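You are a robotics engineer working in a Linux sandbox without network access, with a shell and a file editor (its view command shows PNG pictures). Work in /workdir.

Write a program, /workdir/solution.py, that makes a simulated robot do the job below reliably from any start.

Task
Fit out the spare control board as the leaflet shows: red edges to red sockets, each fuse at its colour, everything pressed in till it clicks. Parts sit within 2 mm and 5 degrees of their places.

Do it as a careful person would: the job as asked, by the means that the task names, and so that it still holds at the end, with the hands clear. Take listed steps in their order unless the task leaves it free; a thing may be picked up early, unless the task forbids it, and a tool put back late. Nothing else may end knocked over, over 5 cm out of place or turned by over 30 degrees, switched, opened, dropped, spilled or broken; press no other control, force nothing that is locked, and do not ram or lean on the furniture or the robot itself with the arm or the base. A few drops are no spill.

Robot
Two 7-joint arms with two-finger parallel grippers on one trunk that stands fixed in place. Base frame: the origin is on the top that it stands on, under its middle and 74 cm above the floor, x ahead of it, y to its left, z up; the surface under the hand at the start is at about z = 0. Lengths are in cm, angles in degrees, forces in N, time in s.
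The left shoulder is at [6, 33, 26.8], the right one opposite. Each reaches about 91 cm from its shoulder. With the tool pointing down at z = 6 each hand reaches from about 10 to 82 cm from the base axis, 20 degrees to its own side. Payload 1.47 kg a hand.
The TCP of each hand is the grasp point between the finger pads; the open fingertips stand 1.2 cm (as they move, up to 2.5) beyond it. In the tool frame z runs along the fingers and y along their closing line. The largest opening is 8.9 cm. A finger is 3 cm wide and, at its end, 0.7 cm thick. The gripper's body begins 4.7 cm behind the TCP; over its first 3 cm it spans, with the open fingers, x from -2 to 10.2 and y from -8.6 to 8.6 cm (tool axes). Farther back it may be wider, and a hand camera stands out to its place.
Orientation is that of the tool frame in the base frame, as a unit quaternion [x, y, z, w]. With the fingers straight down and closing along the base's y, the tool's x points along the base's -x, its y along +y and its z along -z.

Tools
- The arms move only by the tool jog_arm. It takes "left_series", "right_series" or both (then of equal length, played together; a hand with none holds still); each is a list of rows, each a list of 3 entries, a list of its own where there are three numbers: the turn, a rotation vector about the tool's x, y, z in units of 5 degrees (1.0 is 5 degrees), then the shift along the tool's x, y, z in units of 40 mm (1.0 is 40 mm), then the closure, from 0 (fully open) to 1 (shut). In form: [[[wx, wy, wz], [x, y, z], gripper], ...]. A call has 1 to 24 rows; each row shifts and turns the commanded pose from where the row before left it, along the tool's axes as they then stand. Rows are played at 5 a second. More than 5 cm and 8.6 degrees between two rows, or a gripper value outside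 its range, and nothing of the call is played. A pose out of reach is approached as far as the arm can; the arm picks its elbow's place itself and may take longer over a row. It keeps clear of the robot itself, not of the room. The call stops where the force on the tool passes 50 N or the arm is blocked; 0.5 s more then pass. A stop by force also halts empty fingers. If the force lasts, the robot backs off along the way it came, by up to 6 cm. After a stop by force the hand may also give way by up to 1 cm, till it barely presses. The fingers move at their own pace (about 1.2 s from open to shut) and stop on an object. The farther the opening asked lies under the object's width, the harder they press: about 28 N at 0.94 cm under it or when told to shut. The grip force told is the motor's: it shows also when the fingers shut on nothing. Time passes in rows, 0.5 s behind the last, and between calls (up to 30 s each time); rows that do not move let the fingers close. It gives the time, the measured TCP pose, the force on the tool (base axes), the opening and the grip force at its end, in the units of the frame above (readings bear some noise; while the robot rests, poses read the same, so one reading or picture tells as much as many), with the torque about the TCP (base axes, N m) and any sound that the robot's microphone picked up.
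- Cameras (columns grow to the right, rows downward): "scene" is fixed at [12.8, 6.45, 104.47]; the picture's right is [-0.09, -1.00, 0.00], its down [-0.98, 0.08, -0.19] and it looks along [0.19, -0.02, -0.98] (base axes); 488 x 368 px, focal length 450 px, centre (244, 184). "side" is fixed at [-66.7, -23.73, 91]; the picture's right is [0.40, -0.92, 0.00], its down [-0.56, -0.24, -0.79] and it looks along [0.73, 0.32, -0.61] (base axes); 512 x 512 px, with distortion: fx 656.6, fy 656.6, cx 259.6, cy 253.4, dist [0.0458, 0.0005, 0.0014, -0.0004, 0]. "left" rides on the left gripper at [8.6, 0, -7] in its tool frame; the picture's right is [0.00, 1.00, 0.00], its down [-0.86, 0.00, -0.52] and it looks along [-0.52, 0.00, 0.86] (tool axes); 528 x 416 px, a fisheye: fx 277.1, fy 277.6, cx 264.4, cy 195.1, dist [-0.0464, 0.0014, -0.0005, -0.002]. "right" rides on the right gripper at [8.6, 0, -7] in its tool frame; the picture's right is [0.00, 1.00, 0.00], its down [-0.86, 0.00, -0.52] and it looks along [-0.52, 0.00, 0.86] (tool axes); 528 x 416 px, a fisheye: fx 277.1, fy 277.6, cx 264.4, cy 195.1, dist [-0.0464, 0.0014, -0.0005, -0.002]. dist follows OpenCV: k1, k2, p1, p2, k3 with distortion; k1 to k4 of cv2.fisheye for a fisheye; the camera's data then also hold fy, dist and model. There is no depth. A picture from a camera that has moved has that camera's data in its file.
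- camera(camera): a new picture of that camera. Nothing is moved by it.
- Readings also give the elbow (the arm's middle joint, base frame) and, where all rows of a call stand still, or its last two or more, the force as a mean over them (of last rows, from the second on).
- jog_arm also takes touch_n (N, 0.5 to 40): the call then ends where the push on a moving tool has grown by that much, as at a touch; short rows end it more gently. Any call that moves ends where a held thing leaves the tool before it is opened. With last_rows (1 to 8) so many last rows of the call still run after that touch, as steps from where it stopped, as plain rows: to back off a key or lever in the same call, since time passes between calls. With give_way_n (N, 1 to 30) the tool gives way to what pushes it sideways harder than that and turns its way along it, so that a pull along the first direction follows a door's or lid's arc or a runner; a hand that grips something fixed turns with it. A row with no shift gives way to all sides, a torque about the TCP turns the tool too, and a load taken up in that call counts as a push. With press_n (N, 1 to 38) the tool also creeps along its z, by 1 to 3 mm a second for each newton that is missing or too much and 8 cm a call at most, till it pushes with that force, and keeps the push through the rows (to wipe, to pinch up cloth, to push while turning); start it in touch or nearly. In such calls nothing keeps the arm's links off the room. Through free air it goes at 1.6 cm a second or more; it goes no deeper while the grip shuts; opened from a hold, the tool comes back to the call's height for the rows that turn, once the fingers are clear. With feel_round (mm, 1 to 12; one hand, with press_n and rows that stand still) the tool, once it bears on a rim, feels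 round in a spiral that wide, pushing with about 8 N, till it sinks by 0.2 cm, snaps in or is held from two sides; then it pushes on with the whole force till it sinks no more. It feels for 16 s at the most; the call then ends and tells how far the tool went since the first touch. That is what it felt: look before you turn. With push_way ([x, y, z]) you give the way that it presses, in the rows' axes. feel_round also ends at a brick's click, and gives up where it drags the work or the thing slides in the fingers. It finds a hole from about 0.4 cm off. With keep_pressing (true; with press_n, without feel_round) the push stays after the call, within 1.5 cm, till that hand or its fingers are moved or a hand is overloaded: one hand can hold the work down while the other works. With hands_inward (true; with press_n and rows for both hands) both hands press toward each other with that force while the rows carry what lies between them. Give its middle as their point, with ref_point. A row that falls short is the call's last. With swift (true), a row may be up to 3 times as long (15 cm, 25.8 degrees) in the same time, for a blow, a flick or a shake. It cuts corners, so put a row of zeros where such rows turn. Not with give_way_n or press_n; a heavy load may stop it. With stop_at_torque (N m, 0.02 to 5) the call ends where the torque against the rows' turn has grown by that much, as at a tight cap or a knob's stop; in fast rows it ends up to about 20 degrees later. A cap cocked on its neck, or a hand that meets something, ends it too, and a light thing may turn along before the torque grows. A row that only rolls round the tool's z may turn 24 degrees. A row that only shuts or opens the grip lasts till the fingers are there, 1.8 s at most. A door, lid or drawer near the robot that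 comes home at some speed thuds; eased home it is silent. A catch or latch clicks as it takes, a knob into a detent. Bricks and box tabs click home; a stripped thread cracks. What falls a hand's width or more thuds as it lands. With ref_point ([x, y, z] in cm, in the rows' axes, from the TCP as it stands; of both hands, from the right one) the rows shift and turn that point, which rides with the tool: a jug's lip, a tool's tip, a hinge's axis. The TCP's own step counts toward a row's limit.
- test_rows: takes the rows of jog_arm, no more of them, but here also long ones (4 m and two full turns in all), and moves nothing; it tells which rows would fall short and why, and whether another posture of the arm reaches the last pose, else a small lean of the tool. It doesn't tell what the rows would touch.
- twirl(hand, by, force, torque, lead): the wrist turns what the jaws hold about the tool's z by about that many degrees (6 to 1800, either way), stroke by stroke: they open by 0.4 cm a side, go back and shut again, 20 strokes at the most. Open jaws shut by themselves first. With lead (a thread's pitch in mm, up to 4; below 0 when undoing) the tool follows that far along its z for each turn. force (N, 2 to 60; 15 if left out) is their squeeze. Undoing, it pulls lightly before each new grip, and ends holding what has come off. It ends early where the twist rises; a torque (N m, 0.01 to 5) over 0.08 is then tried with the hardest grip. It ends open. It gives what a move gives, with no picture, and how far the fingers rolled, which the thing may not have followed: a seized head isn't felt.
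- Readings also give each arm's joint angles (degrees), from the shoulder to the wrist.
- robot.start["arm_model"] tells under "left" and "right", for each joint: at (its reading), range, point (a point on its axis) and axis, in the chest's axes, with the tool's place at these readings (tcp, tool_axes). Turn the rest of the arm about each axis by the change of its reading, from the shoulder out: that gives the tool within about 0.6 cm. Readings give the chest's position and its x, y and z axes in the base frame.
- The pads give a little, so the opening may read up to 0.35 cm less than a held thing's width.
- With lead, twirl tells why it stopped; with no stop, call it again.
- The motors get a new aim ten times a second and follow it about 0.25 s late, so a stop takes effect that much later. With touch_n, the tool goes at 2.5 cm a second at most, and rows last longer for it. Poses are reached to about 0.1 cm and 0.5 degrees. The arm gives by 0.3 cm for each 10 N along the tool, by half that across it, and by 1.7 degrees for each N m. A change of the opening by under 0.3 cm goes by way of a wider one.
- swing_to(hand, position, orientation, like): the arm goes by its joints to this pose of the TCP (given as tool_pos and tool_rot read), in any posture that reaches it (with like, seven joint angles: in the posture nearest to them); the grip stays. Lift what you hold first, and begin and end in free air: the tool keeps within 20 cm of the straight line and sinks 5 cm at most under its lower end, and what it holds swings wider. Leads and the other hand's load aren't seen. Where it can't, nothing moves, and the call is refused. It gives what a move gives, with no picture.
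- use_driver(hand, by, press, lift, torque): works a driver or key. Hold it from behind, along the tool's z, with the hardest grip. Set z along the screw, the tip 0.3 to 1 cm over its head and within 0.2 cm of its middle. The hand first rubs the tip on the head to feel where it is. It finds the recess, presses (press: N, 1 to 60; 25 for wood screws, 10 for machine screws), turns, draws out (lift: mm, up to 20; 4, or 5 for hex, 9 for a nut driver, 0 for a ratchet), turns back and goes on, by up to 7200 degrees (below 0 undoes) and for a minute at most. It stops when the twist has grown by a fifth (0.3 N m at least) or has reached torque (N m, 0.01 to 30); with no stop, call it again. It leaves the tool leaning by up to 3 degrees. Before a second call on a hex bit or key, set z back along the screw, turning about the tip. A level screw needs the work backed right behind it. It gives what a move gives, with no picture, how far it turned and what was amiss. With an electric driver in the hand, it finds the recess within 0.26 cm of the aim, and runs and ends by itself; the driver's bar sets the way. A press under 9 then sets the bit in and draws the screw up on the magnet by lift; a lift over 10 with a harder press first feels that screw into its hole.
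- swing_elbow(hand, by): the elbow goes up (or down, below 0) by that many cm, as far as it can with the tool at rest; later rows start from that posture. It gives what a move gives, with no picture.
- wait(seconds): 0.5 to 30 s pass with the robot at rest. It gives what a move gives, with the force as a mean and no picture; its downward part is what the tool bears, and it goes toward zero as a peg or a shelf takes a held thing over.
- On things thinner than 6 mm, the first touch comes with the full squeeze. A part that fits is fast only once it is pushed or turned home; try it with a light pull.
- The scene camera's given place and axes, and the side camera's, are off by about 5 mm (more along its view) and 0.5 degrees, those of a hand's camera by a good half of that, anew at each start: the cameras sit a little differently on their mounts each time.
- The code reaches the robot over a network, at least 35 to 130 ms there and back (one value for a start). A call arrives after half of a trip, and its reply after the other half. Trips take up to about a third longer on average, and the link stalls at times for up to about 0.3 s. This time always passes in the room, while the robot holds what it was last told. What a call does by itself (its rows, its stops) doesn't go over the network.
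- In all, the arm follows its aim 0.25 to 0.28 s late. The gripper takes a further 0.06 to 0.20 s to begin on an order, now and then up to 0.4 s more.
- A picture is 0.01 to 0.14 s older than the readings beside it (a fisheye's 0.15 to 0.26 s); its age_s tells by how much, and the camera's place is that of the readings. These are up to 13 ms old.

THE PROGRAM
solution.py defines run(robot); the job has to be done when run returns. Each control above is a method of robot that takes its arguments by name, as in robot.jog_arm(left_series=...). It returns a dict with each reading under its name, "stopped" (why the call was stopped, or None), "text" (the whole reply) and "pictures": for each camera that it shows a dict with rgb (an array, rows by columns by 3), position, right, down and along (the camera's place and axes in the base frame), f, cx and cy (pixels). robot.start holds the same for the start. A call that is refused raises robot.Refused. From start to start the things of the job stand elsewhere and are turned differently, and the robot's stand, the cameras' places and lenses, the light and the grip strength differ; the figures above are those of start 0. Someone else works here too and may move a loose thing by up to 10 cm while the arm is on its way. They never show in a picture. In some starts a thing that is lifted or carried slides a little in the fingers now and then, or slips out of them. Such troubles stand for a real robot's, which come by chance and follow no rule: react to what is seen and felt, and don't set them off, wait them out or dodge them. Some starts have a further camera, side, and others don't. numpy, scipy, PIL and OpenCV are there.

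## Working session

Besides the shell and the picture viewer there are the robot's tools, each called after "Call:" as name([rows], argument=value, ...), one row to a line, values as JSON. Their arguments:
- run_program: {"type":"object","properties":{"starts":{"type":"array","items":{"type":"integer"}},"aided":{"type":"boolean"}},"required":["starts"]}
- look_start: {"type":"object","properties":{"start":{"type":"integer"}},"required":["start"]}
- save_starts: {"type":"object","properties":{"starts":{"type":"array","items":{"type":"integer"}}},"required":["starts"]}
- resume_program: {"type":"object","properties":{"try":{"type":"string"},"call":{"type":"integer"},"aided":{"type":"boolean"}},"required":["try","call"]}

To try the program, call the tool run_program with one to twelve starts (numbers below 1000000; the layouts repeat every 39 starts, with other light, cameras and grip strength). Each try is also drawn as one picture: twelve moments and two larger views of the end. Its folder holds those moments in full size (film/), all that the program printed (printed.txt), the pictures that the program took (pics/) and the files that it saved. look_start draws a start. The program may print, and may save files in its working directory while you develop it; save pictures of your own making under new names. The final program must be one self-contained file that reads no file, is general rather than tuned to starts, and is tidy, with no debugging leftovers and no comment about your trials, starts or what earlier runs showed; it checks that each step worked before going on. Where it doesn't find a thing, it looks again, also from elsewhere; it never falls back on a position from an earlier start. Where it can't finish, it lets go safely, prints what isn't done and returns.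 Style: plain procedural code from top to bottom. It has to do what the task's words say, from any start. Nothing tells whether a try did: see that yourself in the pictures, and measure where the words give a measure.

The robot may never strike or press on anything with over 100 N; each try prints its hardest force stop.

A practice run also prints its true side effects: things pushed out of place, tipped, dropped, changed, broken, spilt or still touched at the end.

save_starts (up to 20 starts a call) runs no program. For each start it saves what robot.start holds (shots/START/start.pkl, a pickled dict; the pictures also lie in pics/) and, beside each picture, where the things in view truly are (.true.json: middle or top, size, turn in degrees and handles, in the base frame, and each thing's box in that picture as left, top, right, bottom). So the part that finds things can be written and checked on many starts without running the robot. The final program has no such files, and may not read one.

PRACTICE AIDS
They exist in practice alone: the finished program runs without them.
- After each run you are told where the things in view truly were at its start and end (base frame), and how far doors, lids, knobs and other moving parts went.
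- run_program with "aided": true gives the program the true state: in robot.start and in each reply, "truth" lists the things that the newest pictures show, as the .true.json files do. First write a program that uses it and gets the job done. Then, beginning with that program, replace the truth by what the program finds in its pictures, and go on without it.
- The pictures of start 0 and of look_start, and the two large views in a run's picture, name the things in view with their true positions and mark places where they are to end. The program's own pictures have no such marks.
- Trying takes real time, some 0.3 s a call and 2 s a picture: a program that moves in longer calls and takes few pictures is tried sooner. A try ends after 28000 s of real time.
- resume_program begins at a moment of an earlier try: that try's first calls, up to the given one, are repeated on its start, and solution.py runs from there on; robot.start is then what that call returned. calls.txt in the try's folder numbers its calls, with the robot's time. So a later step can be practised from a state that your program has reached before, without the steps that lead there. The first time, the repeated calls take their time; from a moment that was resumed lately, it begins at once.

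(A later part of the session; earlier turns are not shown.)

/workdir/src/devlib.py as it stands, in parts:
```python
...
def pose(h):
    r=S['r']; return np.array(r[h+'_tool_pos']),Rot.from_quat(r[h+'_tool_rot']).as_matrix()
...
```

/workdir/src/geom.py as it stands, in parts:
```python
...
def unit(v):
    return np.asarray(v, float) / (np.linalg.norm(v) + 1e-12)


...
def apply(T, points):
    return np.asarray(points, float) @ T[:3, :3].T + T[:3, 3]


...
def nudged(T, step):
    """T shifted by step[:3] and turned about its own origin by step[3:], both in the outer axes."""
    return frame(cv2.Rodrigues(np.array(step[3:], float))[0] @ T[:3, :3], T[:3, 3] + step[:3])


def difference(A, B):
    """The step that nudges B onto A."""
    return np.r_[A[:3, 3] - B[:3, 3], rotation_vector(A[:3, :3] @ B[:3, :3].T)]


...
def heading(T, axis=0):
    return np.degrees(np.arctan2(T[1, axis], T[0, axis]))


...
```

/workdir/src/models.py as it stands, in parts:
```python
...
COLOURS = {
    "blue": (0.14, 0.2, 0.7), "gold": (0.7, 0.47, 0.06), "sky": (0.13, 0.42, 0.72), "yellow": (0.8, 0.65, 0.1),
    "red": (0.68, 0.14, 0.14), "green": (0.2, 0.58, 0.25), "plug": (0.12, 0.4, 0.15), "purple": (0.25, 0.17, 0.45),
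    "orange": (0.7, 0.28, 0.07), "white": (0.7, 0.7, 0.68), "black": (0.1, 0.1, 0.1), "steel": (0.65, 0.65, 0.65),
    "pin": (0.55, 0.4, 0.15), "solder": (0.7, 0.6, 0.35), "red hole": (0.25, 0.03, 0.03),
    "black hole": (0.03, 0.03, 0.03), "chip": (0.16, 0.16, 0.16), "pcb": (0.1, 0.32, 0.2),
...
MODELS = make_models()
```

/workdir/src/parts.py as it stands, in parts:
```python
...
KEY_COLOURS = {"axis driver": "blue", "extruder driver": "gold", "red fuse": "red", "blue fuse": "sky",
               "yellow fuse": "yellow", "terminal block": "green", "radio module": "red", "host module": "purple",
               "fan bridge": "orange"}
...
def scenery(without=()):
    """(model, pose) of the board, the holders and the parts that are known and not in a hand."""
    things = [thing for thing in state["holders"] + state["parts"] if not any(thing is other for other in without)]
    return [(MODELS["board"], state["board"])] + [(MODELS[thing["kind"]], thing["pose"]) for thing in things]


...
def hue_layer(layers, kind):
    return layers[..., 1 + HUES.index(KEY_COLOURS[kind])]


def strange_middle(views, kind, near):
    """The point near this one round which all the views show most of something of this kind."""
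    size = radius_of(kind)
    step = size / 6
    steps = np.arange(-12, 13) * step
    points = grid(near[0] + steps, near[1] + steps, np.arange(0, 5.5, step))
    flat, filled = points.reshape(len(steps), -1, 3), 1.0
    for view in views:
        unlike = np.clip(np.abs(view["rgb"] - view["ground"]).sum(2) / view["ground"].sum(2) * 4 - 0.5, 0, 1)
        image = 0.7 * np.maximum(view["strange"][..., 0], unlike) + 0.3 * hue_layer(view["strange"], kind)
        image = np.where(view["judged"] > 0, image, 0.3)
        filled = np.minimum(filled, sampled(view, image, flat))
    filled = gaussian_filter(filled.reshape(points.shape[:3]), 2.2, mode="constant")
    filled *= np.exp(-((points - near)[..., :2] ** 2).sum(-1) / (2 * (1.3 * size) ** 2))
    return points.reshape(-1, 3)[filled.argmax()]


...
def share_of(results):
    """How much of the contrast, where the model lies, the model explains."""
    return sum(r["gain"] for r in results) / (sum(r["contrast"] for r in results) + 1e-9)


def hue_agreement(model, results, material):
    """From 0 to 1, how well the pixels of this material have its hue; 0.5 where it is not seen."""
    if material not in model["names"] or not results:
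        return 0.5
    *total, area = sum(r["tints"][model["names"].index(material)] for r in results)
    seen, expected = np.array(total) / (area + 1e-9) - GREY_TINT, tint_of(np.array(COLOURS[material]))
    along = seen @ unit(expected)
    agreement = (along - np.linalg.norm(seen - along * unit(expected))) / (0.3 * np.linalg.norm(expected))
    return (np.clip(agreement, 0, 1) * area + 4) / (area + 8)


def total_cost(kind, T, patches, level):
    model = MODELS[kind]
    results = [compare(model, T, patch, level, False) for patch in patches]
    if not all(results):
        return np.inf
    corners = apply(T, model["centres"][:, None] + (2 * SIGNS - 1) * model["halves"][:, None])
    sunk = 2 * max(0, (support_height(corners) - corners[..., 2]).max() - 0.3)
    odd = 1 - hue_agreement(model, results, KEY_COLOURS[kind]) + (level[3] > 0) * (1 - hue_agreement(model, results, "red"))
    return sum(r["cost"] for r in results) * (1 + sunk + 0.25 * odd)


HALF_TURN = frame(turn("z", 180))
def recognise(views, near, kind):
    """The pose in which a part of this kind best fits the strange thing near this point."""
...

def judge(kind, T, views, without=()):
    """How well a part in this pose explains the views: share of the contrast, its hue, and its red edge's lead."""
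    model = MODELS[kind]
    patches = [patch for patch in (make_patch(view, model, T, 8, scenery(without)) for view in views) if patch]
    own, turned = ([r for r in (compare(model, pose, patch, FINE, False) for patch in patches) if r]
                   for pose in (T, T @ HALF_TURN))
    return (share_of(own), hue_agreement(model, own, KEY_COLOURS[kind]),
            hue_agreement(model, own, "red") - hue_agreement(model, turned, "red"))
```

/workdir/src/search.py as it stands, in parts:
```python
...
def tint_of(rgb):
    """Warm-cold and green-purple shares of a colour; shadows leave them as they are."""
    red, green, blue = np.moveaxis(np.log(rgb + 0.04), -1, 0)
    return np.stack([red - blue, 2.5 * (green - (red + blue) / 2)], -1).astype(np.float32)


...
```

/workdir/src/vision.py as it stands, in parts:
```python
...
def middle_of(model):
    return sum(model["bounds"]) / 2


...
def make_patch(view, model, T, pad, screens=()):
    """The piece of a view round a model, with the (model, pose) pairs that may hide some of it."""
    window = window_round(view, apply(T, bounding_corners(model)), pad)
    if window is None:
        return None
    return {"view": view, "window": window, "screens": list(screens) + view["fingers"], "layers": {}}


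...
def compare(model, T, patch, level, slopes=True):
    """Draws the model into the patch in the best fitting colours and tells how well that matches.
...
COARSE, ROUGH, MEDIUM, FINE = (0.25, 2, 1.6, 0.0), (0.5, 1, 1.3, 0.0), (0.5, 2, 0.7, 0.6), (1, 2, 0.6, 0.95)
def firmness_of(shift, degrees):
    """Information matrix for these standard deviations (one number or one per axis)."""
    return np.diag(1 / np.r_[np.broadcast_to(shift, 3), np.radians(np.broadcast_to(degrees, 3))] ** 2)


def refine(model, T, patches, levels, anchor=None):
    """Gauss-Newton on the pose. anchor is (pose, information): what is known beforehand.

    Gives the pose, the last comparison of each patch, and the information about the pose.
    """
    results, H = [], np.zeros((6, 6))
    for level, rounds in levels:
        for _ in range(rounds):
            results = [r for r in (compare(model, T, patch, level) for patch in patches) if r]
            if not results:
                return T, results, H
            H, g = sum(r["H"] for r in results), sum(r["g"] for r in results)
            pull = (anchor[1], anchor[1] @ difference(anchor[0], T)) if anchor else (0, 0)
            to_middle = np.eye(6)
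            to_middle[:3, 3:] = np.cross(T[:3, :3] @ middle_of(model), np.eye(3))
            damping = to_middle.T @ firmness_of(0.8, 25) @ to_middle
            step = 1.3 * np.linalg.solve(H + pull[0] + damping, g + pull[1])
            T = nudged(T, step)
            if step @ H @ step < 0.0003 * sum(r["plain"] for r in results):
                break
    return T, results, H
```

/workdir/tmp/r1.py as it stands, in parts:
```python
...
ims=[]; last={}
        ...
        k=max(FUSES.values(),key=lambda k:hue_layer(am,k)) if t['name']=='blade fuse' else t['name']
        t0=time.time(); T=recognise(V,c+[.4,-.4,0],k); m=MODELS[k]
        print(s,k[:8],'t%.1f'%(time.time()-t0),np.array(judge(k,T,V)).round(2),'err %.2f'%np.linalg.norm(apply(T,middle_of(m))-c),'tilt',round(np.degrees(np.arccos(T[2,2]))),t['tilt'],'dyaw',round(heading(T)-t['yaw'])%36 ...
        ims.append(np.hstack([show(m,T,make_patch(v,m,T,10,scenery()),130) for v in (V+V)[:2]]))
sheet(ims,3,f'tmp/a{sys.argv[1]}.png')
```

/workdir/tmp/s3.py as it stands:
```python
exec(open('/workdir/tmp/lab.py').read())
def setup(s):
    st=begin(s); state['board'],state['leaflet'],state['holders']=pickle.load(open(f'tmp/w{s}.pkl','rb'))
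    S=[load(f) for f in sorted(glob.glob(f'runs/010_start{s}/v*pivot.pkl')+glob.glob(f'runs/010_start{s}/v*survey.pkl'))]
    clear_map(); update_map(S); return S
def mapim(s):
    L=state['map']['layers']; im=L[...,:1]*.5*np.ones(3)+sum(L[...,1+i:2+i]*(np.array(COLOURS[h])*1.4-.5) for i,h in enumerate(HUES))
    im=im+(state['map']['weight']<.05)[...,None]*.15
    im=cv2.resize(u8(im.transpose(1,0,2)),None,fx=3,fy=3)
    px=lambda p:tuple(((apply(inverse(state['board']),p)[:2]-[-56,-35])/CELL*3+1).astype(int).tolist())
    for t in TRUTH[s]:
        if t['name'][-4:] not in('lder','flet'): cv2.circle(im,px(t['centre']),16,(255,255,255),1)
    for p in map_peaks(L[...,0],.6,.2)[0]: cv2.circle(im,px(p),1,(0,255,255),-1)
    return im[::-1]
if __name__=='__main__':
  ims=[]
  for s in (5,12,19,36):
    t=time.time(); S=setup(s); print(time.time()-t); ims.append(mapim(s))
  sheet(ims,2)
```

```bash
cd /workdir && python - <<'E'
s=open('src/vision.py').read()
a=s.index("def refine(")
s=s[:a]+'''def refine(model, T, patches, levels, anchor=None):
    """Gauss-Newton on the pose. anchor is (pose, information): what is known beforehand.

    Gives the pose, the last comparison of each patch, and the information about the pose.
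    """
    known, information = anchor or (T, np.zeros((6, 6)))
    results, H = [], np.zeros((6, 6))
    for level, rounds in levels:
        best, least, step = T, np.inf, np.zeros(6)
        for _ in range(rounds):
            trial = [r for r in (compare(model, T, patch, level) for patch in patches) if r]
            if not trial:
                return best, results, H
            off = difference(known, T)
            cost = sum(r["cost"] for r in trial) + off @ information @ off
            if cost > 1.02 * least:
                step = 0.35 * step
            else:
                best, least, results, H = T, cost, trial, sum(r["H"] for r in trial)
                to_middle = np.eye(6)
                to_middle[:3, 3:] = np.cross(T[:3, :3] @ middle_of(model), np.eye(3))
                damping = to_middle.T @ firmness_of(0.8, 25) @ to_middle
                step = 1.3 * np.linalg.solve(H + information + damping, sum(r["g"] for r in trial) + information @ off)
            T = nudged(best, step)
            if step @ H @ step < 0.0003 * sum(r["plain"] for r in results):
                break
    return T, results, H
'''
open('src/vision.py','w').write(s)
s=open('src/parts.py').read()
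s=s.replace(", 2.2, mode=",", 2.8, mode=")
open('src/parts.py','w').write(s)
E
python tmp/r1.py 5 12 > tmp/o1.txt & python tmp/r1.py 19 36 > tmp/o2.txt; wait; cat tmp/o1.txt tmp/o2.txt | sed 's/ all.*//'
```

```text
5 axis dri t2.6 [0.79 1.   0.96] err 0.05 tilt 0 0 dyaw 1 [(1.42, 179), (2.8, 97)]
5 axis dri t2.1 [0.61 1.   0.83] err 0.10 tilt 1 0 dyaw 359 [(1.33, 179), (1.55, 88)]
5 axis dri t2.1 [0.86 0.05 0.81] err 0.09 tilt 179 180 dyaw 0 [(1.3, 179)]
5 extruder t2.3 [ 0.64  1.   -0.02] err 0.14 tilt 1 0 dyaw 180 [(1.08, 179), (2.33, 90)]
5 red fuse t1.2 [0.99 0.99 0.  ] err 1.01 tilt 84 90 dyaw 4 [(1.0, 180), (1.1, 177)]
5 fan brid t4.8 [0.7 1.  0. ] err 0.05 tilt 0 0 dyaw 180 [(1.0, 180), (1.52, 173)]
5 axis dri t2.5 [0.66 1.   0.94] err 0.04 tilt 0 0 dyaw 1 [(1.58, 179), (2.32, 91)]
5 blue fus t1.4 [0.73 1.   0.  ] err 0.40 tilt 102 105 dyaw 359 [(1.0, 179), (1.21, 179)]
5 yellow f t1.3 [0.75 1.   0.  ] err 0.10 tilt 91 90 dyaw 0 [(1.0, 180), (1.84, 179)]
5 host mod t4.4 [0.46 1.   0.99] err 0.28 tilt 7 7 dyaw 0 [(1.27, 179), (2.69, 178)]
5 radio mo t2.1 [0.82 0.93 0.92] err 0.04 tilt 2 0 dyaw 1 [(5.21, 105), (5.86, 82)]
12 axis dri t2.6 [0.79 1.   0.88] err 0.07 tilt 0 0 dyaw 0 [(1.64, 179), (2.77, 113)]
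12 axis dri t2.4 [0.75 1.   0.9 ] err 0.05 tilt 0 0 dyaw 0 [(1.31, 179), (1.38, 121)]
12 axis dri t2.4 [0.79 1.   0.52] err 0.04 tilt 0 0 dyaw 0 [(1.14, 179), (1.86, 88)]
12 axis dri t2.3 [0.75 1.   0.57] err 0.09 tilt 1 0 dyaw 0 [(1.14, 179), (2.0, 92)]
12 host mod t4.0 [0.73 1.   0.99] err 0.10 tilt 0 0 dyaw 0 [(1.81, 179), (3.21, 90)]
12 radio mo t2.3 [0.23 0.23 0.21] err 9.25 tilt 48 41 dyaw 177 [(1.02, 161), (1.07, 42)]
12 terminal t1.7 [0.71 1.   0.  ] err 0.05 tilt 1 0 dyaw 1 [(1.38, 179), (1.61, 95)]
12 fan brid t5.0 [0.59 1.   0.  ] err 0.08 tilt 0 0 dyaw 180 [(1.0, 180), (1.16, 173)]
12 red fuse t1.5 [0.59 1.   0.  ] err 0.65 tilt 92 90 dyaw 0 [(1.0, 180), (1.07, 179)]
12 blue fus t1.2 [0.6 1.  0. ] err 0.11 tilt 87 90 dyaw 1 [(1.0, 180), (1.27, 178)]
12 yellow f t1.1 [0.78 1.   0.  ] err 0.10 tilt 64 62 dyaw 181 [(1.0, 180)]
19 axis dri t2.6 [-0.01  0.   -0.  ] err 4.19 tilt 65 0 dyaw 277 [(1.19, 178), (1.2, 132)] 
19 axis dri t2.1 [0.8  1.   0.64] err 0.05 tilt 0 0 dyaw 0 [(1.41, 179), (2.73, 84)]
19 axis dri t2.2 [0.78 1.   0.53] err 0.07 tilt 1 0 dyaw 0 [(1.13, 179), (1.71, 80)]
19 axis dri t2.1 [0.82 1.   0.91] err 0.08 tilt 0 0 dyaw 0 [(1.39, 179), (2.67, 99)]
19 extruder t2.5 [ 0.65  1.   -0.03] err 0.05 tilt 1 0 dyaw 359 [(1.34, 179), (2.28, 93)]
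19 terminal t1.9 [0.63 1.   0.  ] err 0.04 tilt 2 0 dyaw 0 [(1.51, 179), (1.66, 178)]
19 fan brid t5.4 [0.58 1.   0.  ] err 0.04 tilt 2 2 dyaw 0 [(1.0, 179), (1.24, 173)]
19 red fuse t1.4 [0.48 1.   0.  ] err 0.18 tilt 179 180 dyaw 359 [(1.0, 180), (1.32, 176)]
19 blue fus t1.2 [0.79 1.   0.  ] err 0.11 tilt 92 90 dyaw 0 [(1.0, 179)]
19 host mod t4.5 [0.32 0.6  0.64] err 0.08 tilt 1 0 dyaw 0 [(1.17, 179), (2.17, 138)]
19 radio mo t2.1 [0.75 0.99 0.98] err 0.13 tilt 2 0 dyaw 1 [(1.73, 13), (3.52, 176)]
36 axis dri t2.4 [0.62 1.   0.76] err 0.13 tilt 2 0 dyaw 0 [(1.3, 179), (2.2, 89)]
36 axis dri t2.7 [0.71 1.   0.98] err 0.08 tilt 100 100 dyaw 2 [(1.37, 179), (2.08, 89)]
36 axis dri t2.4 [0.58 1.   0.95] err 0.16 tilt 1 0 dyaw 359 [(1.31, 179), (1.93, 86)]
36 extruder t2.5 [0.73 1.   0.55] err 0.04 tilt 1 0 dyaw 0 [(1.16, 179), (1.65, 100)]
36 host mod t3.7 [0.6  1.   0.89] err 0.18 tilt 1 0 dyaw 0 [(1.3, 179), (2.88, 13)]
36 radio mo t2.3 [0.87 0.99 0.98] err 0.16 tilt 27 25 dyaw 0 [(1.61, 39), (1.81, 151)]
36 fan brid t4.4 [0.59 1.   0.  ] err 0.07 tilt 1 0 dyaw 0 [(1.0, 180), (1.55, 163)]
36 axis dri t2.4 [0.81 1.   0.96] err 0.12 tilt 0 0 dyaw 0 [(1.3, 179), (1.7, 90)]
36 red fuse t1.3 [0.8 1.  0. ] err 0.12 tilt 91 90 dyaw 0 [(1.0, 179)]
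36 blue fus t1.2 [0.8 1.  0. ] err 0.12 tilt 91 90 dyaw 180 [(1.0, 180), (1.38, 179)]
```

```bash
cd /workdir && python - <<'E'
s=open('src/parts.py').read()
a=s.index("def hue_agreement("); b=s.index("def total_cost(")
s=s[:a]+'''def seen_tint(model, results, material):
    """Mean tint of the pixels where the model has this material, and how many they are."""
    if material not in model["names"] or not results:
        return np.zeros(2), 0
    *total, area = sum(r["tints"][model["names"].index(material)] for r in results)
    return np.array(total) / (area + 1e-9) - GREY_TINT, area


def hue_agreement(kind, results):
    """From 0 to 1, how well the part shows its key colour; near 0.5 where little of that is in view."""
    (seen, area), expected = seen_tint(MODELS[kind], results, KEY_COLOURS[kind]), tint_of(np.array(COLOURS[KEY_COLOURS[kind]]))
    along = seen @ unit(expected)
    agreement = (along - np.linalg.norm(seen - along * unit(expected))) / (0.25 * np.linalg.norm(expected))
    doubt = 0.1 * sum(r["tints"][:, 2].sum() for r in results) + 1
    return (np.clip(agreement, 0, 1) * area + doubt / 2) / (area + doubt)


def redness(kind, results):
    """From 0 to 1, how red the part is where its red edge should be."""
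    seen, area = seen_tint(MODELS[kind], results, "red")
    return (np.clip(seen @ unit(tint_of(np.array(COLOURS["red"]))), 0, 1) * area + 4) / (area + 10)


'''+s[b:]
s=s.replace('''    odd = 1 - hue_agreement(model, results, KEY_COLOURS[kind]) + (level[3] > 0) * (1 - hue_agreement(model, results, "red"))
    return sum(r["cost"] for r in results) * (1 + sunk + 0.25 * odd)''','''    odd = 0.3 * (1 - hue_agreement(kind, results)) + 0.6 * (level in (MEDIUM, FINE)) * (1 - redness(kind, results))
    return sum(r["cost"] for r in results) * (1 + sunk + odd)''')
a=s.index("def judge(")
s=s[:a]+'''def judge(kind, T, views, screens):
    """How well a part in this pose explains the views; lead tells how much redder its red edge is than the other."""
    model = MODELS[kind]
    patches = [patch for patch in (make_patch(view, model, T, 8, screens) for view in views) if patch]
    medium, own, turned = ([r for r in (compare(model, pose, patch, level, False) for patch in patches) if r]
                           for pose, level in ((T, MEDIUM), (T, FINE), (T @ HALF_TURN, FINE)))
    verdict = {"share": share_of(medium), "fine": share_of(own), "hue": hue_agreement(kind, own), "gain": sum(r["gain"] for r in medium),
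               "lead": redness(kind, own) - redness(kind, turned)}
    verdict["good"] = verdict["share"] > 0.5 and verdict["fine"] > 0.2 and verdict["hue"] > 0.35 and verdict["lead"] > -0.1
    return verdict
'''
open('src/parts.py','w').write(s)
s=open('tmp/r1.py').read()
a=s.index("        t0=time.time()"); b=s.index("        ims.append")
s=s[:a]+'''        if len(V)<2 or np.linalg.norm(V[0]['camera'][:3,3]-V[1]['camera'][:3,3])<3: continue
        T=recognise(V,c+[.4,-.4,0],k); m=MODELS[k]; j=judge(k,T,V,scenery()); f=lambda j:'%.2f %.2f h%.2f l%.2f g%d'%(j['share'],j['fine'],j['hue'],j['lead'],j['gain'])
        W=[(o,judge(o,recognise(V,c,o),V,scenery())) for o in KEY_COLOURS if o!=k and hue_layer(am,o)>(.25 if o[:2]=='ra' else 1)]
        print(s,k[:6],f(j),'err %.2f'%np.linalg.norm(apply(T,middle_of(m))-c),'dyaw',round(heading(T)-t['yaw'])%360,'|',' | '.join(o[:4]+' '+f(j)+'!!'*bool(j['good']) for o,j in W if j['share']>.3))
'''+s[b:]
open('tmp/r1.py','w').write(s)
E
(python tmp/r1.py 5 12 > tmp/o1.txt & python tmp/r1.py 19 36 > tmp/o2.txt; wait) ; cat tmp/o1.txt tmp/o2.txt
```

```text
5 axis d 0.93 0.79 h0.94 l0.60 g754 err 0.05 dyaw 1 | radi 0.62 0.26 h0.42 l0.27 g547!!
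5 axis d 0.85 0.61 h0.93 l0.74 g835 err 0.10 dyaw 359 | radi 0.48 0.10 h0.41 l0.56 g427
5 axis d 0.95 0.86 h0.37 l0.71 g605 err 0.09 dyaw 0 | radi 0.50 0.34 h0.50 l0.59 g322
5 extrud 0.87 0.62 h0.94 l0.48 g601 err 0.07 dyaw 0 | yell 0.65 0.15 h0.95 l0.00 g297 | fan  0.87 0.66 h0.90 l0.00 g5506!!
5 fan br 0.88 0.70 h0.88 l0.00 g8181 err 0.05 dyaw 180 | radi 0.76 0.48 h0.35 l0.35 g497!!
5 axis d 0.88 0.66 h0.94 l0.74 g539 err 0.04 dyaw 1 | radi 0.55 0.22 h0.31 l0.17 g311
5 yellow 0.86 0.75 h0.95 l0.00 g218 err 0.10 dyaw 0 | 
5 host m 0.51 0.43 h0.89 l0.68 g1147 err 0.14 dyaw 0 | 
5 radio  0.93 0.82 h0.70 l0.81 g936 err 0.04 dyaw 1 | 
12 axis d 0.93 0.79 h0.94 l0.78 g1357 err 0.07 dyaw 0 | radi 0.55 0.21 h0.33 l-0.36 g718
12 axis d 0.90 0.75 h0.94 l0.85 g475 err 0.05 dyaw 0 | radi 0.34 0.21 h0.40 l0.44 g136
12 axis d 0.92 0.79 h0.94 l0.53 g1649 err 0.04 dyaw 0 | 
12 axis d 0.90 0.75 h0.94 l0.52 g1064 err 0.09 dyaw 0 | 
12 host m 0.84 0.73 h0.88 l0.46 g2077 err 0.10 dyaw 0 | 
12 termin 0.91 0.71 h0.95 l0.00 g879 err 0.05 dyaw 1 | yell 0.64 0.22 h0.36 l0.00 g291!!
12 fan br 0.76 0.59 h0.87 l0.00 g4518 err 0.08 dyaw 180 | 
12 blue f 0.79 0.60 h0.94 l0.00 g734 err 0.11 dyaw 1 | 
12 yellow 0.89 0.78 h0.94 l0.00 g328 err 0.10 dyaw 181 | extr 0.84 0.56 h0.93 l0.08 g214!!
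19 axis d 0.37 -0.01 h0.08 l-0.00 g248 err 4.19 dyaw 277 | 
19 axis d 0.94 0.80 h0.94 l0.54 g1035 err 0.05 dyaw 0 | radi 0.61 0.29 h0.60 l0.51 g567!!
19 axis d 0.91 0.78 h0.94 l0.29 g855 err 0.07 dyaw 0 | 
19 axis d 0.95 0.82 h0.94 l0.56 g1025 err 0.08 dyaw 0 | radi 0.73 0.54 h0.28 l-0.00 g734
19 extrud 0.78 0.65 h0.93 l0.53 g294 err 0.05 dyaw 359 | yell 0.55 0.20 h0.94 l0.00 g157
19 termin 0.91 0.63 h0.95 l0.00 g512 err 0.04 dyaw 0 | yell 0.44 0.07 h0.44 l0.00 g88
19 fan br 0.79 0.58 h0.87 l0.00 g5011 err 0.04 dyaw 0 | radi 0.42 0.41 h0.25 l0.15 g214
19 red fu 0.86 0.48 h0.94 l0.00 g233 err 0.18 dyaw 359 | radi 0.52 0.11 h0.71 l0.70 g218
19 blue f 0.91 0.79 h0.94 l0.00 g710 err 0.11 dyaw 0 | 
19 host m 0.50 0.32 h0.68 l0.70 g1354 err 0.08 dyaw 0 | 
19 radio  0.91 0.75 h0.75 l0.85 g1616 err 0.13 dyaw 1 | 
36 axis d 0.90 0.62 h0.94 l0.63 g912 err 0.13 dyaw 0 | radi 0.68 0.20 h0.30 l0.31 g741
36 axis d 0.90 0.71 h0.91 l0.84 g958 err 0.08 dyaw 2 | radi 0.36 0.18 h0.31 l0.12 g276
36 axis d 0.86 0.58 h0.94 l0.80 g913 err 0.16 dyaw 359 | radi 0.51 0.13 h0.62 l0.44 g494
36 extrud 0.92 0.73 h0.94 l0.61 g858 err 0.04 dyaw 0 | yell 0.76 0.32 h0.95 l0.00 g449!!
36 host m 0.81 0.60 h0.88 l0.64 g1799 err 0.18 dyaw 0 | radi 0.74 0.18 h0.33 l0.02 g561
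36 fan br 0.84 0.59 h0.86 l0.00 g7014 err 0.07 dyaw 0 | extr 0.34 0.13 h0.76 l0.61 g47
36 axis d 0.94 0.81 h0.93 l0.80 g913 err 0.12 dyaw 0 | radi 0.68 0.38 h0.36 l-0.00 g624!!
36 red fu 0.91 0.80 h0.94 l0.00 g592 err 0.12 dyaw 0 | radi 0.45 0.23 h0.85 l0.65 g121
36 blue f 0.95 0.80 h0.95 l0.00 g1018 err 0.12 dyaw 0 | 
```

```bash
cd /workdir && ls -la src tmp | head -100 && cat mk.py && cat src/head.py src/geom.py src/models.py
```

```text
src:
total 140
drwxr-xr-x 2 agent agent  4096 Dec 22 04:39 .
drwxr-xr-x 8 agent agent  4096 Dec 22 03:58 ..
-rw-r--r-- 1 agent agent 12623 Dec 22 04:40 arm.py
-rw-r--r-- 1 agent agent  3083 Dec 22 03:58 dev2.py
-rw-r--r-- 1 agent agent  3248 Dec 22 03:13 devlib.py
-rw-r--r-- 1 agent agent   841 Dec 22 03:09 e1.py
-rw-r--r-- 1 agent agent  1432 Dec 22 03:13 e2.py
-rw-r--r-- 1 agent agent   822 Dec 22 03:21 e3.py
-rw-r--r-- 1 agent agent  1671 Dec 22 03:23 e4.py
-rw-r--r-- 1 agent agent   843 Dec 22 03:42 e5.py
-rw-r--r-- 1 agent agent   976 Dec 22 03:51 e6.py
-rw-r--r-- 1 agent agent  1988 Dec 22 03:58 e7.py
-rw-r--r-- 1 agent agent  2595 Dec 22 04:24 e8.py
-rw-r--r-- 1 agent agent  1948 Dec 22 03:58 ex.py
-rw-r--r-- 1 agent agent  3257 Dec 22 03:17 geom.py
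-rw-r--r-- 1 agent agent   180 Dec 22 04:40 head.py
-rw-r--r-- 1 agent agent  7656 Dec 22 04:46 models.py
-rw-r--r-- 1 agent agent  3548 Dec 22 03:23 motion.py
-rw-r--r-- 1 agent agent 11666 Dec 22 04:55 parts.py
-rw-r--r-- 1 agent agent  6064 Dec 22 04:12 pmodels.py
-rw-r--r-- 1 agent agent  6798 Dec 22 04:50 search.py
-rw-r--r-- 1 agent agent  4567 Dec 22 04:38 views.py
-rw-r--r-- 1 agent agent 12629 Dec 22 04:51 vision.py

tmp:
total 17760
drwxr-xr-x 2 agent agent    4096 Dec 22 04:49 .
drwxr-xr-x 8 agent agent    4096 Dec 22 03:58 ..
-rw-r--r-- 1 agent agent 1474177 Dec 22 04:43 a.png
-rw-r--r-- 1 agent agent 1368883 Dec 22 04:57 a19.png
-rw-r--r-- 1 agent agent 1297291 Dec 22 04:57 a5.png
-rw-r--r-- 1 agent agent 1225871 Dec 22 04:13 b.png
-rw-r--r-- 1 agent agent    1648 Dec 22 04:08 board.pkl
-rw-r--r-- 1 agent agent    1648 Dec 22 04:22 board2.pkl
-rw-r--r-- 1 agent agent 3180802 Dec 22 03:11 c.png
-rw-r--r-- 1 agent agent     358 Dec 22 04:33 c1.py
-rw-r--r-- 1 agent agent     464 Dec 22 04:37 c2.py
-rw-r--r-- 1 agent agent     619 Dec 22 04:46 cal12.pkl
-rw-r--r-- 1 agent agent     619 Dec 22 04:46 cal19.pkl
-rw-r--r-- 1 agent agent     619 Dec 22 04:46 cal36.pkl
-rw-r--r-- 1 agent agent     619 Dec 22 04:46 cal5.pkl
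-rw-r--r-- 1 agent agent    1446 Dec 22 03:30 crop.py
-rw-r--r-- 1 agent agent     531 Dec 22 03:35 f1.py
-rw-r--r-- 1 agent agent     817 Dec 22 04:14 f2.py
-rw-r--r-- 1 agent agent    2799 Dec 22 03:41 f3.py
-rw-r--r-- 1 agent agent     437 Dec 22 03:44 f4.py
-rw-r--r-- 1 agent agent    1611 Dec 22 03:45 f5.py
-rw-r--r-- 1 agent agent    1149 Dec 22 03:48 f6.py
-rw-r--r-- 1 agent agent    1066 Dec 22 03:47 f7.py
-rw-r--r-- 1 agent agent     237 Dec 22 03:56 f8.py
-rw-r--r-- 1 agent agent    2842 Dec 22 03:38 fit.py
-rw-r--r-- 1 agent agent    1248 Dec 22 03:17 k1.py
-rw-r--r-- 1 agent agent    1102 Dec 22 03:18 k2.py
-rw-r--r-- 1 agent agent    1106 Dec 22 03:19 k3.py
-rw-r--r-- 1 agent agent    2333 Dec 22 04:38 lab.py
-rw-r--r-- 1 agent agent     440 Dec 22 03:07 m.py
-rw-r--r-- 1 agent agent     285 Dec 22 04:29 m1.py
-rw-r--r-- 1 agent agent     774 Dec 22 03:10 mont.py
-rw-r--r-- 1 agent agent     176 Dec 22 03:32 mountL0.npy
-rw-r--r-- 1 agent agent    2725 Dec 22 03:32 o1.py
-rw-r--r-- 1 agent agent    1370 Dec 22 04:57 o1.txt
-rw-r--r-- 1 agent agent    1578 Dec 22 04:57 o2.txt
-rw-r--r-- 1 agent agent    1983 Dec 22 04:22 params.json
-rw-r--r-- 1 agent agent    1335 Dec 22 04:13 params_keep.json
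-rw-r--r-- 1 agent agent    1574 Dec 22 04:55 r1.py
-rw-r--r-- 1 agent agent     426 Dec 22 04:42 r2.py
-rw-r--r-- 1 agent agent    1506 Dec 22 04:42 r3.py
-rw-r--r-- 1 agent agent     647 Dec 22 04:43 r4.py
-rw-r--r-- 1 agent agent    1252 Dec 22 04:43 r5.py
-rw-r--r-- 1 agent agent     905 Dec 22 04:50 r6.py
-rw-r--r-- 1 agent agent     857 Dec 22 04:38 s1.py
-rw-r--r-- 1 agent agent     528 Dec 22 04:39 s2.py
-rw-r--r-- 1 agent agent    1058 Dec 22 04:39 s3.py
-rw-r--r-- 1 agent agent 2345989 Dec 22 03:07 scenes0.png
-rw-r--r-- 1 agent agent 2329591 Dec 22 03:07 scenes10.png
-rw-r--r-- 1 agent agent 2338344 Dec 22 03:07 scenes20.png
-rw-r--r-- 1 agent agent 2303217 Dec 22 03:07 scenes30.png
-rw-r--r-- 1 agent agent     979 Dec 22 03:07 t.py
-rw-r--r-- 1 agent agent   97199 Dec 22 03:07 truth.pkl
-rw-r--r-- 1 agent agent     822 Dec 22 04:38 w12.pkl
-rw-r--r-- 1 agent agent     822 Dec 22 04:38 w19.pkl
-rw-r--r-- 1 agent agent     822 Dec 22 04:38 w36.pkl
-rw-r--r-- 1 agent agent     822 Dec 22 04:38 w5.pkl
-rw-r--r-- 1 agent agent    1042 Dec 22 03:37 z.py
-rw-r--r-- 1 agent agent     472 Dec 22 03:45 z2.py
-rw-r--r-- 1 agent agent     425 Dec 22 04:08 z3.py
-rw-r--r-- 1 agent agent     708 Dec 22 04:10 z4.py
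import sys
src=''.join(open(f'src/{f}.py').read()+'\n\n' for f in 'head geom models arm motion vision views dev2'.split()+sys.argv[1:])
open('solution.py','w').write(src); compile(src,'s','exec')
import time

import cv2
import numpy as np
from scipy.ndimage import gaussian_filter
from scipy.spatial import ConvexHull
from scipy.spatial.transform import Rotation

state = {}

# ---------------------------------------------------------------- geometry

UP = np.array([0.0, 0.0, 1.0])
POINT_DOWN = np.diag([-1.0, 1.0, -1.0])


def unit(v):
    return np.asarray(v, float) / (np.linalg.norm(v) + 1e-12)


def turn(axis, degrees):
    axis = np.eye(3)["xyz".index(axis)] if isinstance(axis, str) else unit(axis)
    return cv2.Rodrigues(axis * np.radians(degrees))[0]


def frame(rot=None, pos=(0, 0, 0)):
    T = np.eye(4)
    T[:3, :3] = np.eye(3) if rot is None else rot
    T[:3, 3] = pos
    return T


def inverse(T):
    return frame(T[:3, :3].T, -T[:3, :3].T @ T[:3, 3])


def apply(T, points):
    return np.asarray(points, float) @ T[:3, :3].T + T[:3, 3]


def shifted(T, by):
    return frame(T[:3, :3], T[:3, 3] + by)


def rotation_vector(rot):
    return Rotation.from_matrix(rot).as_rotvec()


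def nudged(T, step):
    """T shifted by step[:3] and turned about its own origin by step[3:], both in the outer axes."""
    return frame(cv2.Rodrigues(np.array(step[3:], float))[0] @ T[:3, :3], T[:3, 3] + step[:3])


def difference(A, B):
    """The step that nudges B onto A."""
    return np.r_[A[:3, 3] - B[:3, 3], rotation_vector(A[:3, :3] @ B[:3, :3].T)]


def apart(A, B):
    step = difference(A, B)
    return np.linalg.norm(step[:3]), np.degrees(np.linalg.norm(step[3:]))


def heading(T, axis=0):
    return np.degrees(np.arctan2(T[1, axis], T[0, axis]))


# ---------------------------------------------------------------- cameras


def camera_frame(picture):
    u, _, vt = np.linalg.svd(np.column_stack([picture["right"], picture["down"], picture["along"]]))
    return frame(u @ vt, picture["position"])


def lens_of(picture):
    return {"f": np.array([picture["f"], picture.get("fy", picture["f"])]),
            "centre": np.array([picture["cx"], picture["cy"]]),
            "dist": np.array(picture.get("dist", np.zeros(5)), float),
            "fisheye": picture.get("model") == "fisheye"}


def project(lens, points):
    """Pixels of points given in the camera's frame."""
    points = np.asarray(points, float)
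    k = lens["dist"]
    if lens["fisheye"]:
        radius = np.hypot(points[..., 0], points[..., 1]) + 1e-9
        angle = np.minimum(np.arctan2(radius, points[..., 2]), 1.45)
        a2 = angle * angle
        scale = angle * (1 + a2 * (k[0] + a2 * (k[1] + a2 * (k[2] + a2 * k[3])))) / radius
        flat = points[..., :2] * scale[..., None]
    else:
        flat = points[..., :2] / np.maximum(points[..., 2:], 1e-3)
        r2 = np.minimum((flat ** 2).sum(-1, keepdims=True), 4.0)
        flat = flat * (1 + r2 * (k[0] + r2 * k[1]))
    return flat * lens["f"] + lens["centre"]


def rays(lens, pixels):
    """Unit directions, in the camera's frame, through these pixels."""
    flat = (np.asarray(pixels, float) - lens["centre"]) / lens["f"]
    radius = np.hypot(flat[..., 0], flat[..., 1]) + 1e-9
    k = lens["dist"] if lens["fisheye"] else np.r_[lens["dist"][:2], 0, 0]
    a = radius
    for _ in range(6):
        a2 = np.minimum(a * a, 2.2)
        a = radius / (1 + a2 * (k[0] + a2 * (k[1] + a2 * (k[2] + a2 * k[3]))))
    angle = a if lens["fisheye"] else np.arctan(a)
    return np.concatenate([flat * (np.sin(angle) / radius)[..., None], np.cos(angle)[..., None]], -1)
# ---------------------------------------------------------------- the things, as boxes (cm)
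# Each part has its origin under its middle at the tips of its pins, with its red edge toward -x.
# The board's x runs to the right as seen from its front, its y toward the leaflet.

COLOURS = {
    "blue": (0.14, 0.2, 0.7), "gold": (0.7, 0.47, 0.06), "sky": (0.13, 0.42, 0.72), "yellow": (0.8, 0.65, 0.1),
    "red": (0.68, 0.14, 0.14), "green": (0.2, 0.58, 0.25), "plug": (0.12, 0.4, 0.15), "purple": (0.25, 0.17, 0.45),
    "orange": (0.7, 0.28, 0.07), "white": (0.7, 0.7, 0.68), "black": (0.1, 0.1, 0.1), "steel": (0.65, 0.65, 0.65),
    "pin": (0.55, 0.4, 0.15), "solder": (0.7, 0.6, 0.35), "red hole": (0.25, 0.03, 0.03),
    "black hole": (0.03, 0.03, 0.03), "chip": (0.16, 0.16, 0.16), "pcb": (0.1, 0.32, 0.2),
    "shade": (0.2, 0.2, 0.2), "plate": (0.38, 0.39, 0.41), "grey": (0.56, 0.56, 0.57), "paper": (0.72, 0.7, 0.66)}
PITCH, PCB_TOP, SOCKET_TOP = 0.254, 1.56, 2.39
DRIVER_XS = (-5.7, -3.6, -1.5, 0.6, 2.7)
FUSE_YS = (-0.8, -2.4, -4.0)
FUSES = {"red": "red fuse", "sky": "blue fuse", "yellow": "yellow fuse"}
# The board's pin sockets: (colour, x, y, pins).
SOCKETS = ([(colour, x + side, 2.5, 8) for x in DRIVER_XS for colour, side in (("red", -0.635), ("black", 0.635))]
           + [("red", -6.2, -2.6, 13), ("black", -1.6, -2.6, 10), ("red", 0.81, -2.6, 7), ("black", 2.59, -2.6, 7)])


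def block(material, x, y, width, depth, z0, z1):
    return (material, x - width / 2, x + width / 2, y - depth / 2, y + depth / 2, z0, z1)


def spaced(count, pitch):
    return (np.arange(count) - (count - 1) / 2) * pitch


def ring(material, x, y, width, depth, wall, z0, z1):
    return ([block(material, x + side * (width - wall) / 2, y, wall, depth, z0, z1) for side in (-1, 1)]
            + [block(material, x, y + side * (depth - wall) / 2, width, wall, z0, z1) for side in (-1, 1)])


def module_boxes(colour, width, depth, edge, row_x, pins):
    """A small circuit board with a red edge, standing on a red and a black row of pins."""
    boxes = [block(colour, 0, 0, width, depth, 0.85, 1.0), block("red", (edge - width) / 2, 0, edge, depth, 1.0, 1.005)]
    for material, x, count in zip(("red", "black"), (-row_x, row_x), pins):
        boxes.append(block(material, x, 0, 0.24, count * PITCH - 0.01, 0.6, 0.85))
        for y in spaced(count, PITCH):
            boxes += [block("pin", x, y, 0.045, 0.045, 0, 0.6), block("solder", x, y, 0.08, 0.08, 1.0, 1.03)]
    return boxes


def heatsink_boxes(colour, width, depth, top, fins):
    return ([block(colour, 0, 0, width, depth, 1.0, 1.29)]
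            + [block(colour, x, 0, 0.094, depth, 1.29, top) for x in spaced(fins, (width - 0.094) / (fins - 1))])


def board_boxes():
    boxes = [block("plate", 0.11, 0, 19.92, 13.14, 0, 0.58), block("pcb", 0.11, 0, 16.42, 10.45, 1.4, PCB_TOP),
             block("shade", 0.11, 0, 16, 10, 0.58, 1.4)]
    for colour, x, y, pins in SOCKETS:
        length = pins * PITCH + 0.135
        boxes += ring(colour, x, y, 0.39, length, 0.08, PCB_TOP, SOCKET_TOP)
        boxes += [block(colour, x, y + rib, 0.38, 0.06, PCB_TOP, SOCKET_TOP - 0.07) for rib in spaced(pins - 1, PITCH)]
        boxes.append(block(colour + " hole", x, y, 0.37, length - 0.02, PCB_TOP, SOCKET_TOP - 0.09))
    boxes += [block("chip", x, 0.86, 0.5, 0.4, PCB_TOP, PCB_TOP + 0.03) for x in DRIVER_XS]
    for x in (-7.15, 4.15):
        boxes += ring("black", x, 2.5, 0.71, 2.78, 0.13, PCB_TOP, 2.18)
    boxes += ring("green", 6.3, 2.7, 2.49, 1.37, 0.11, PCB_TOP, 2.48) + [("green", 5.1, 5.75, 2.97, 3.35, PCB_TOP, 2.4)]
    for y, colour in zip(FUSE_YS, FUSES):
        boxes += ring("black", 6.2, y, 2.05, 0.65, 0.2, PCB_TOP, SOCKET_TOP)
        boxes += [block("black hole", 6.2, y, 2.0, 0.6, PCB_TOP, SOCKET_TOP - 0.05),
                  block(colour, 4.79, y, 0.6, 0.6, PCB_TOP, PCB_TOP + 0.01)]
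    return boxes


def make_model(boxes, solids=None):
    """A drawable model from rows of (material, x0, x1, y0, y1, z0, z1); solids are its coarser shape."""
    spans = np.array([box[1:] for box in boxes], float).reshape(-1, 3, 2)
    lo, hi = spans.min(2), spans.max(2)
    names = sorted({box[0] for box in boxes})
    coarse = np.array([box[1:] for box in solids or boxes], float).reshape(-1, 3, 2)
    return {"lo": lo, "hi": hi, "corners": lo[:, None] + SIGNS * (hi - lo)[:, None],
            "bounds": (lo.min(0), hi.max(0)), "names": names,
            "material": np.array([names.index(box[0]) for box in boxes]),
            "colours": np.array([COLOURS[name] for name in names], float),
            "centres": coarse.mean(2), "halves": np.ptp(coarse, axis=2) / 2}


def make_models():
    solid = lambda *sizes: block("", *sizes)
    models = {}
    for kind, colour in (("axis driver", "blue"), ("extruder driver", "gold")):
        models[kind] = make_model(
            module_boxes("white", 1.51, 2.02, 0.2, 0.635, (8, 8)) + heatsink_boxes(colour, 1.09, 1.38, 2.18, 5),
            [solid(0, 0, 1.52, 2.03, 0.6, 1.0), solid(0, 0, 1.1, 1.4, 1.0, 2.2), solid(0, 0, 1.34, 1.86, 0, 0.6)])
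    for colour, kind in FUSES.items():
        models[kind] = make_model(
            [block(colour, 0, 0, 1.88, 0.48, 0.64, 1.81)] + [block("steel", x, 0, 0.5, 0.07, 0, 0.64) for x in (-0.47, 0.47)],
            [solid(0, 0, 1.9, 0.5, 0.64, 1.82), solid(0, 0, 1.46, 0.08, 0, 0.64)])
    models["terminal block"] = make_model(
        [block("green", 0, 0, 2.28, 1.28, 0.9, 2.24), ("plug", -0.5, 1.05, -0.485, 0.485, 0, 0.9),
         ("plug", -1.05, -0.5, -0.485, 0.17, 0, 0.9)]
        + [block("black", x, -0.64, 0.33, 0.01, 1.22, 1.71) for x in spaced(4, 0.51)]
        + [block("steel", x, 0.1, 0.25, 0.25, 2.24, 2.25) for x in spaced(4, 0.51)],
        [solid(0, 0, 2.3, 1.3, 0.9, 2.25), solid(0, 0, 2.1, 0.97, 0, 0.9)])
    models["radio module"] = make_model(
        module_boxes("black", 2.09, 2.8, 0.24, 0.89, (7, 7)) + [block("steel", 0, -0.3, 1.42, 1.74, 1.0, 1.42)],
        [solid(0, 0, 2.1, 2.8, 0.85, 1.0), solid(0, -0.3, 1.44, 1.76, 1.0, 1.42), solid(0, 0, 2.03, 1.8, 0, 0.85)])
    models["host module"] = make_model(
        module_boxes("purple", 5.49, 3.97, 0.31, 2.3, (13, 10)) + heatsink_boxes("steel", 3.39, 2.99, 2.1, 11),
        [solid(0, 0, 5.5, 4.0, 0.85, 1.0), solid(0, 0, 3.4, 3.0, 1.0, 2.1), solid(0, 0, 4.85, 3.3, 0, 0.85)])
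    fan = [block("orange", 0, 0, 11.88, 4.18, 2.73, 2.98)]
    for side in (-1, 1):
        fan += [block("orange", side * 5.65, 0, 0.58, 4.18, 0.6, 2.73), block("orange", side * 5.65, 0, 0.3, 2.4, 0, 0.6),
                block("black", side * 2.6, 0, 3.98, 3.98, 2.98, 3.98)]
    models["fan bridge"] = make_model(fan)
    plate = block("grey", 0, 0, 17, 11, 0, 0.52)
    models["driver holder"] = make_model(
        [plate] + [block("grey", 2.78 * k, 2.8 if k % 2 else -2.8, 1.02, 1.8, 0.5, 1.32) for k in range(-2, 3)])
    models["module holder"] = make_model(
        [plate, block("grey", -3.85, 2.45, 4.3, 3, 0.5, 1.35), block("grey", 4.78, 2.45, 1.55, 2.2, 0.5, 1.35)]
        + [block("grey", 2.22 + x, -3.1, 2.3, 0.8, 0.5, 1.41) for x in spaced(3, 4.03)])
    models["board"] = make_model(
        board_boxes(),
        [solid(0.11, 0, 19.95, 13.15, 0, 0.65), solid(0.11, 0, 16.45, 10.45, 0.6, PCB_TOP + 0.03), solid(6.3, 2.7, 2.5, 1.4, 1, 2.48)]
        + [solid(x, y, 0.42, pins * PITCH + 0.14, 1, SOCKET_TOP) for _, x, y, pins in SOCKETS]
        + [solid(x, 2.5, 0.72, 2.8, 1, 2.2) for x in (-7.15, 4.15)]
        + [solid(6.2, y, 2.06, 0.66, 1, SOCKET_TOP) for y in FUSE_YS])
    return models


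SIGNS = np.array([[x, y, z] for x in (0, 1) for y in (0, 1) for z in (0, 1)])
MODELS = make_models()
```

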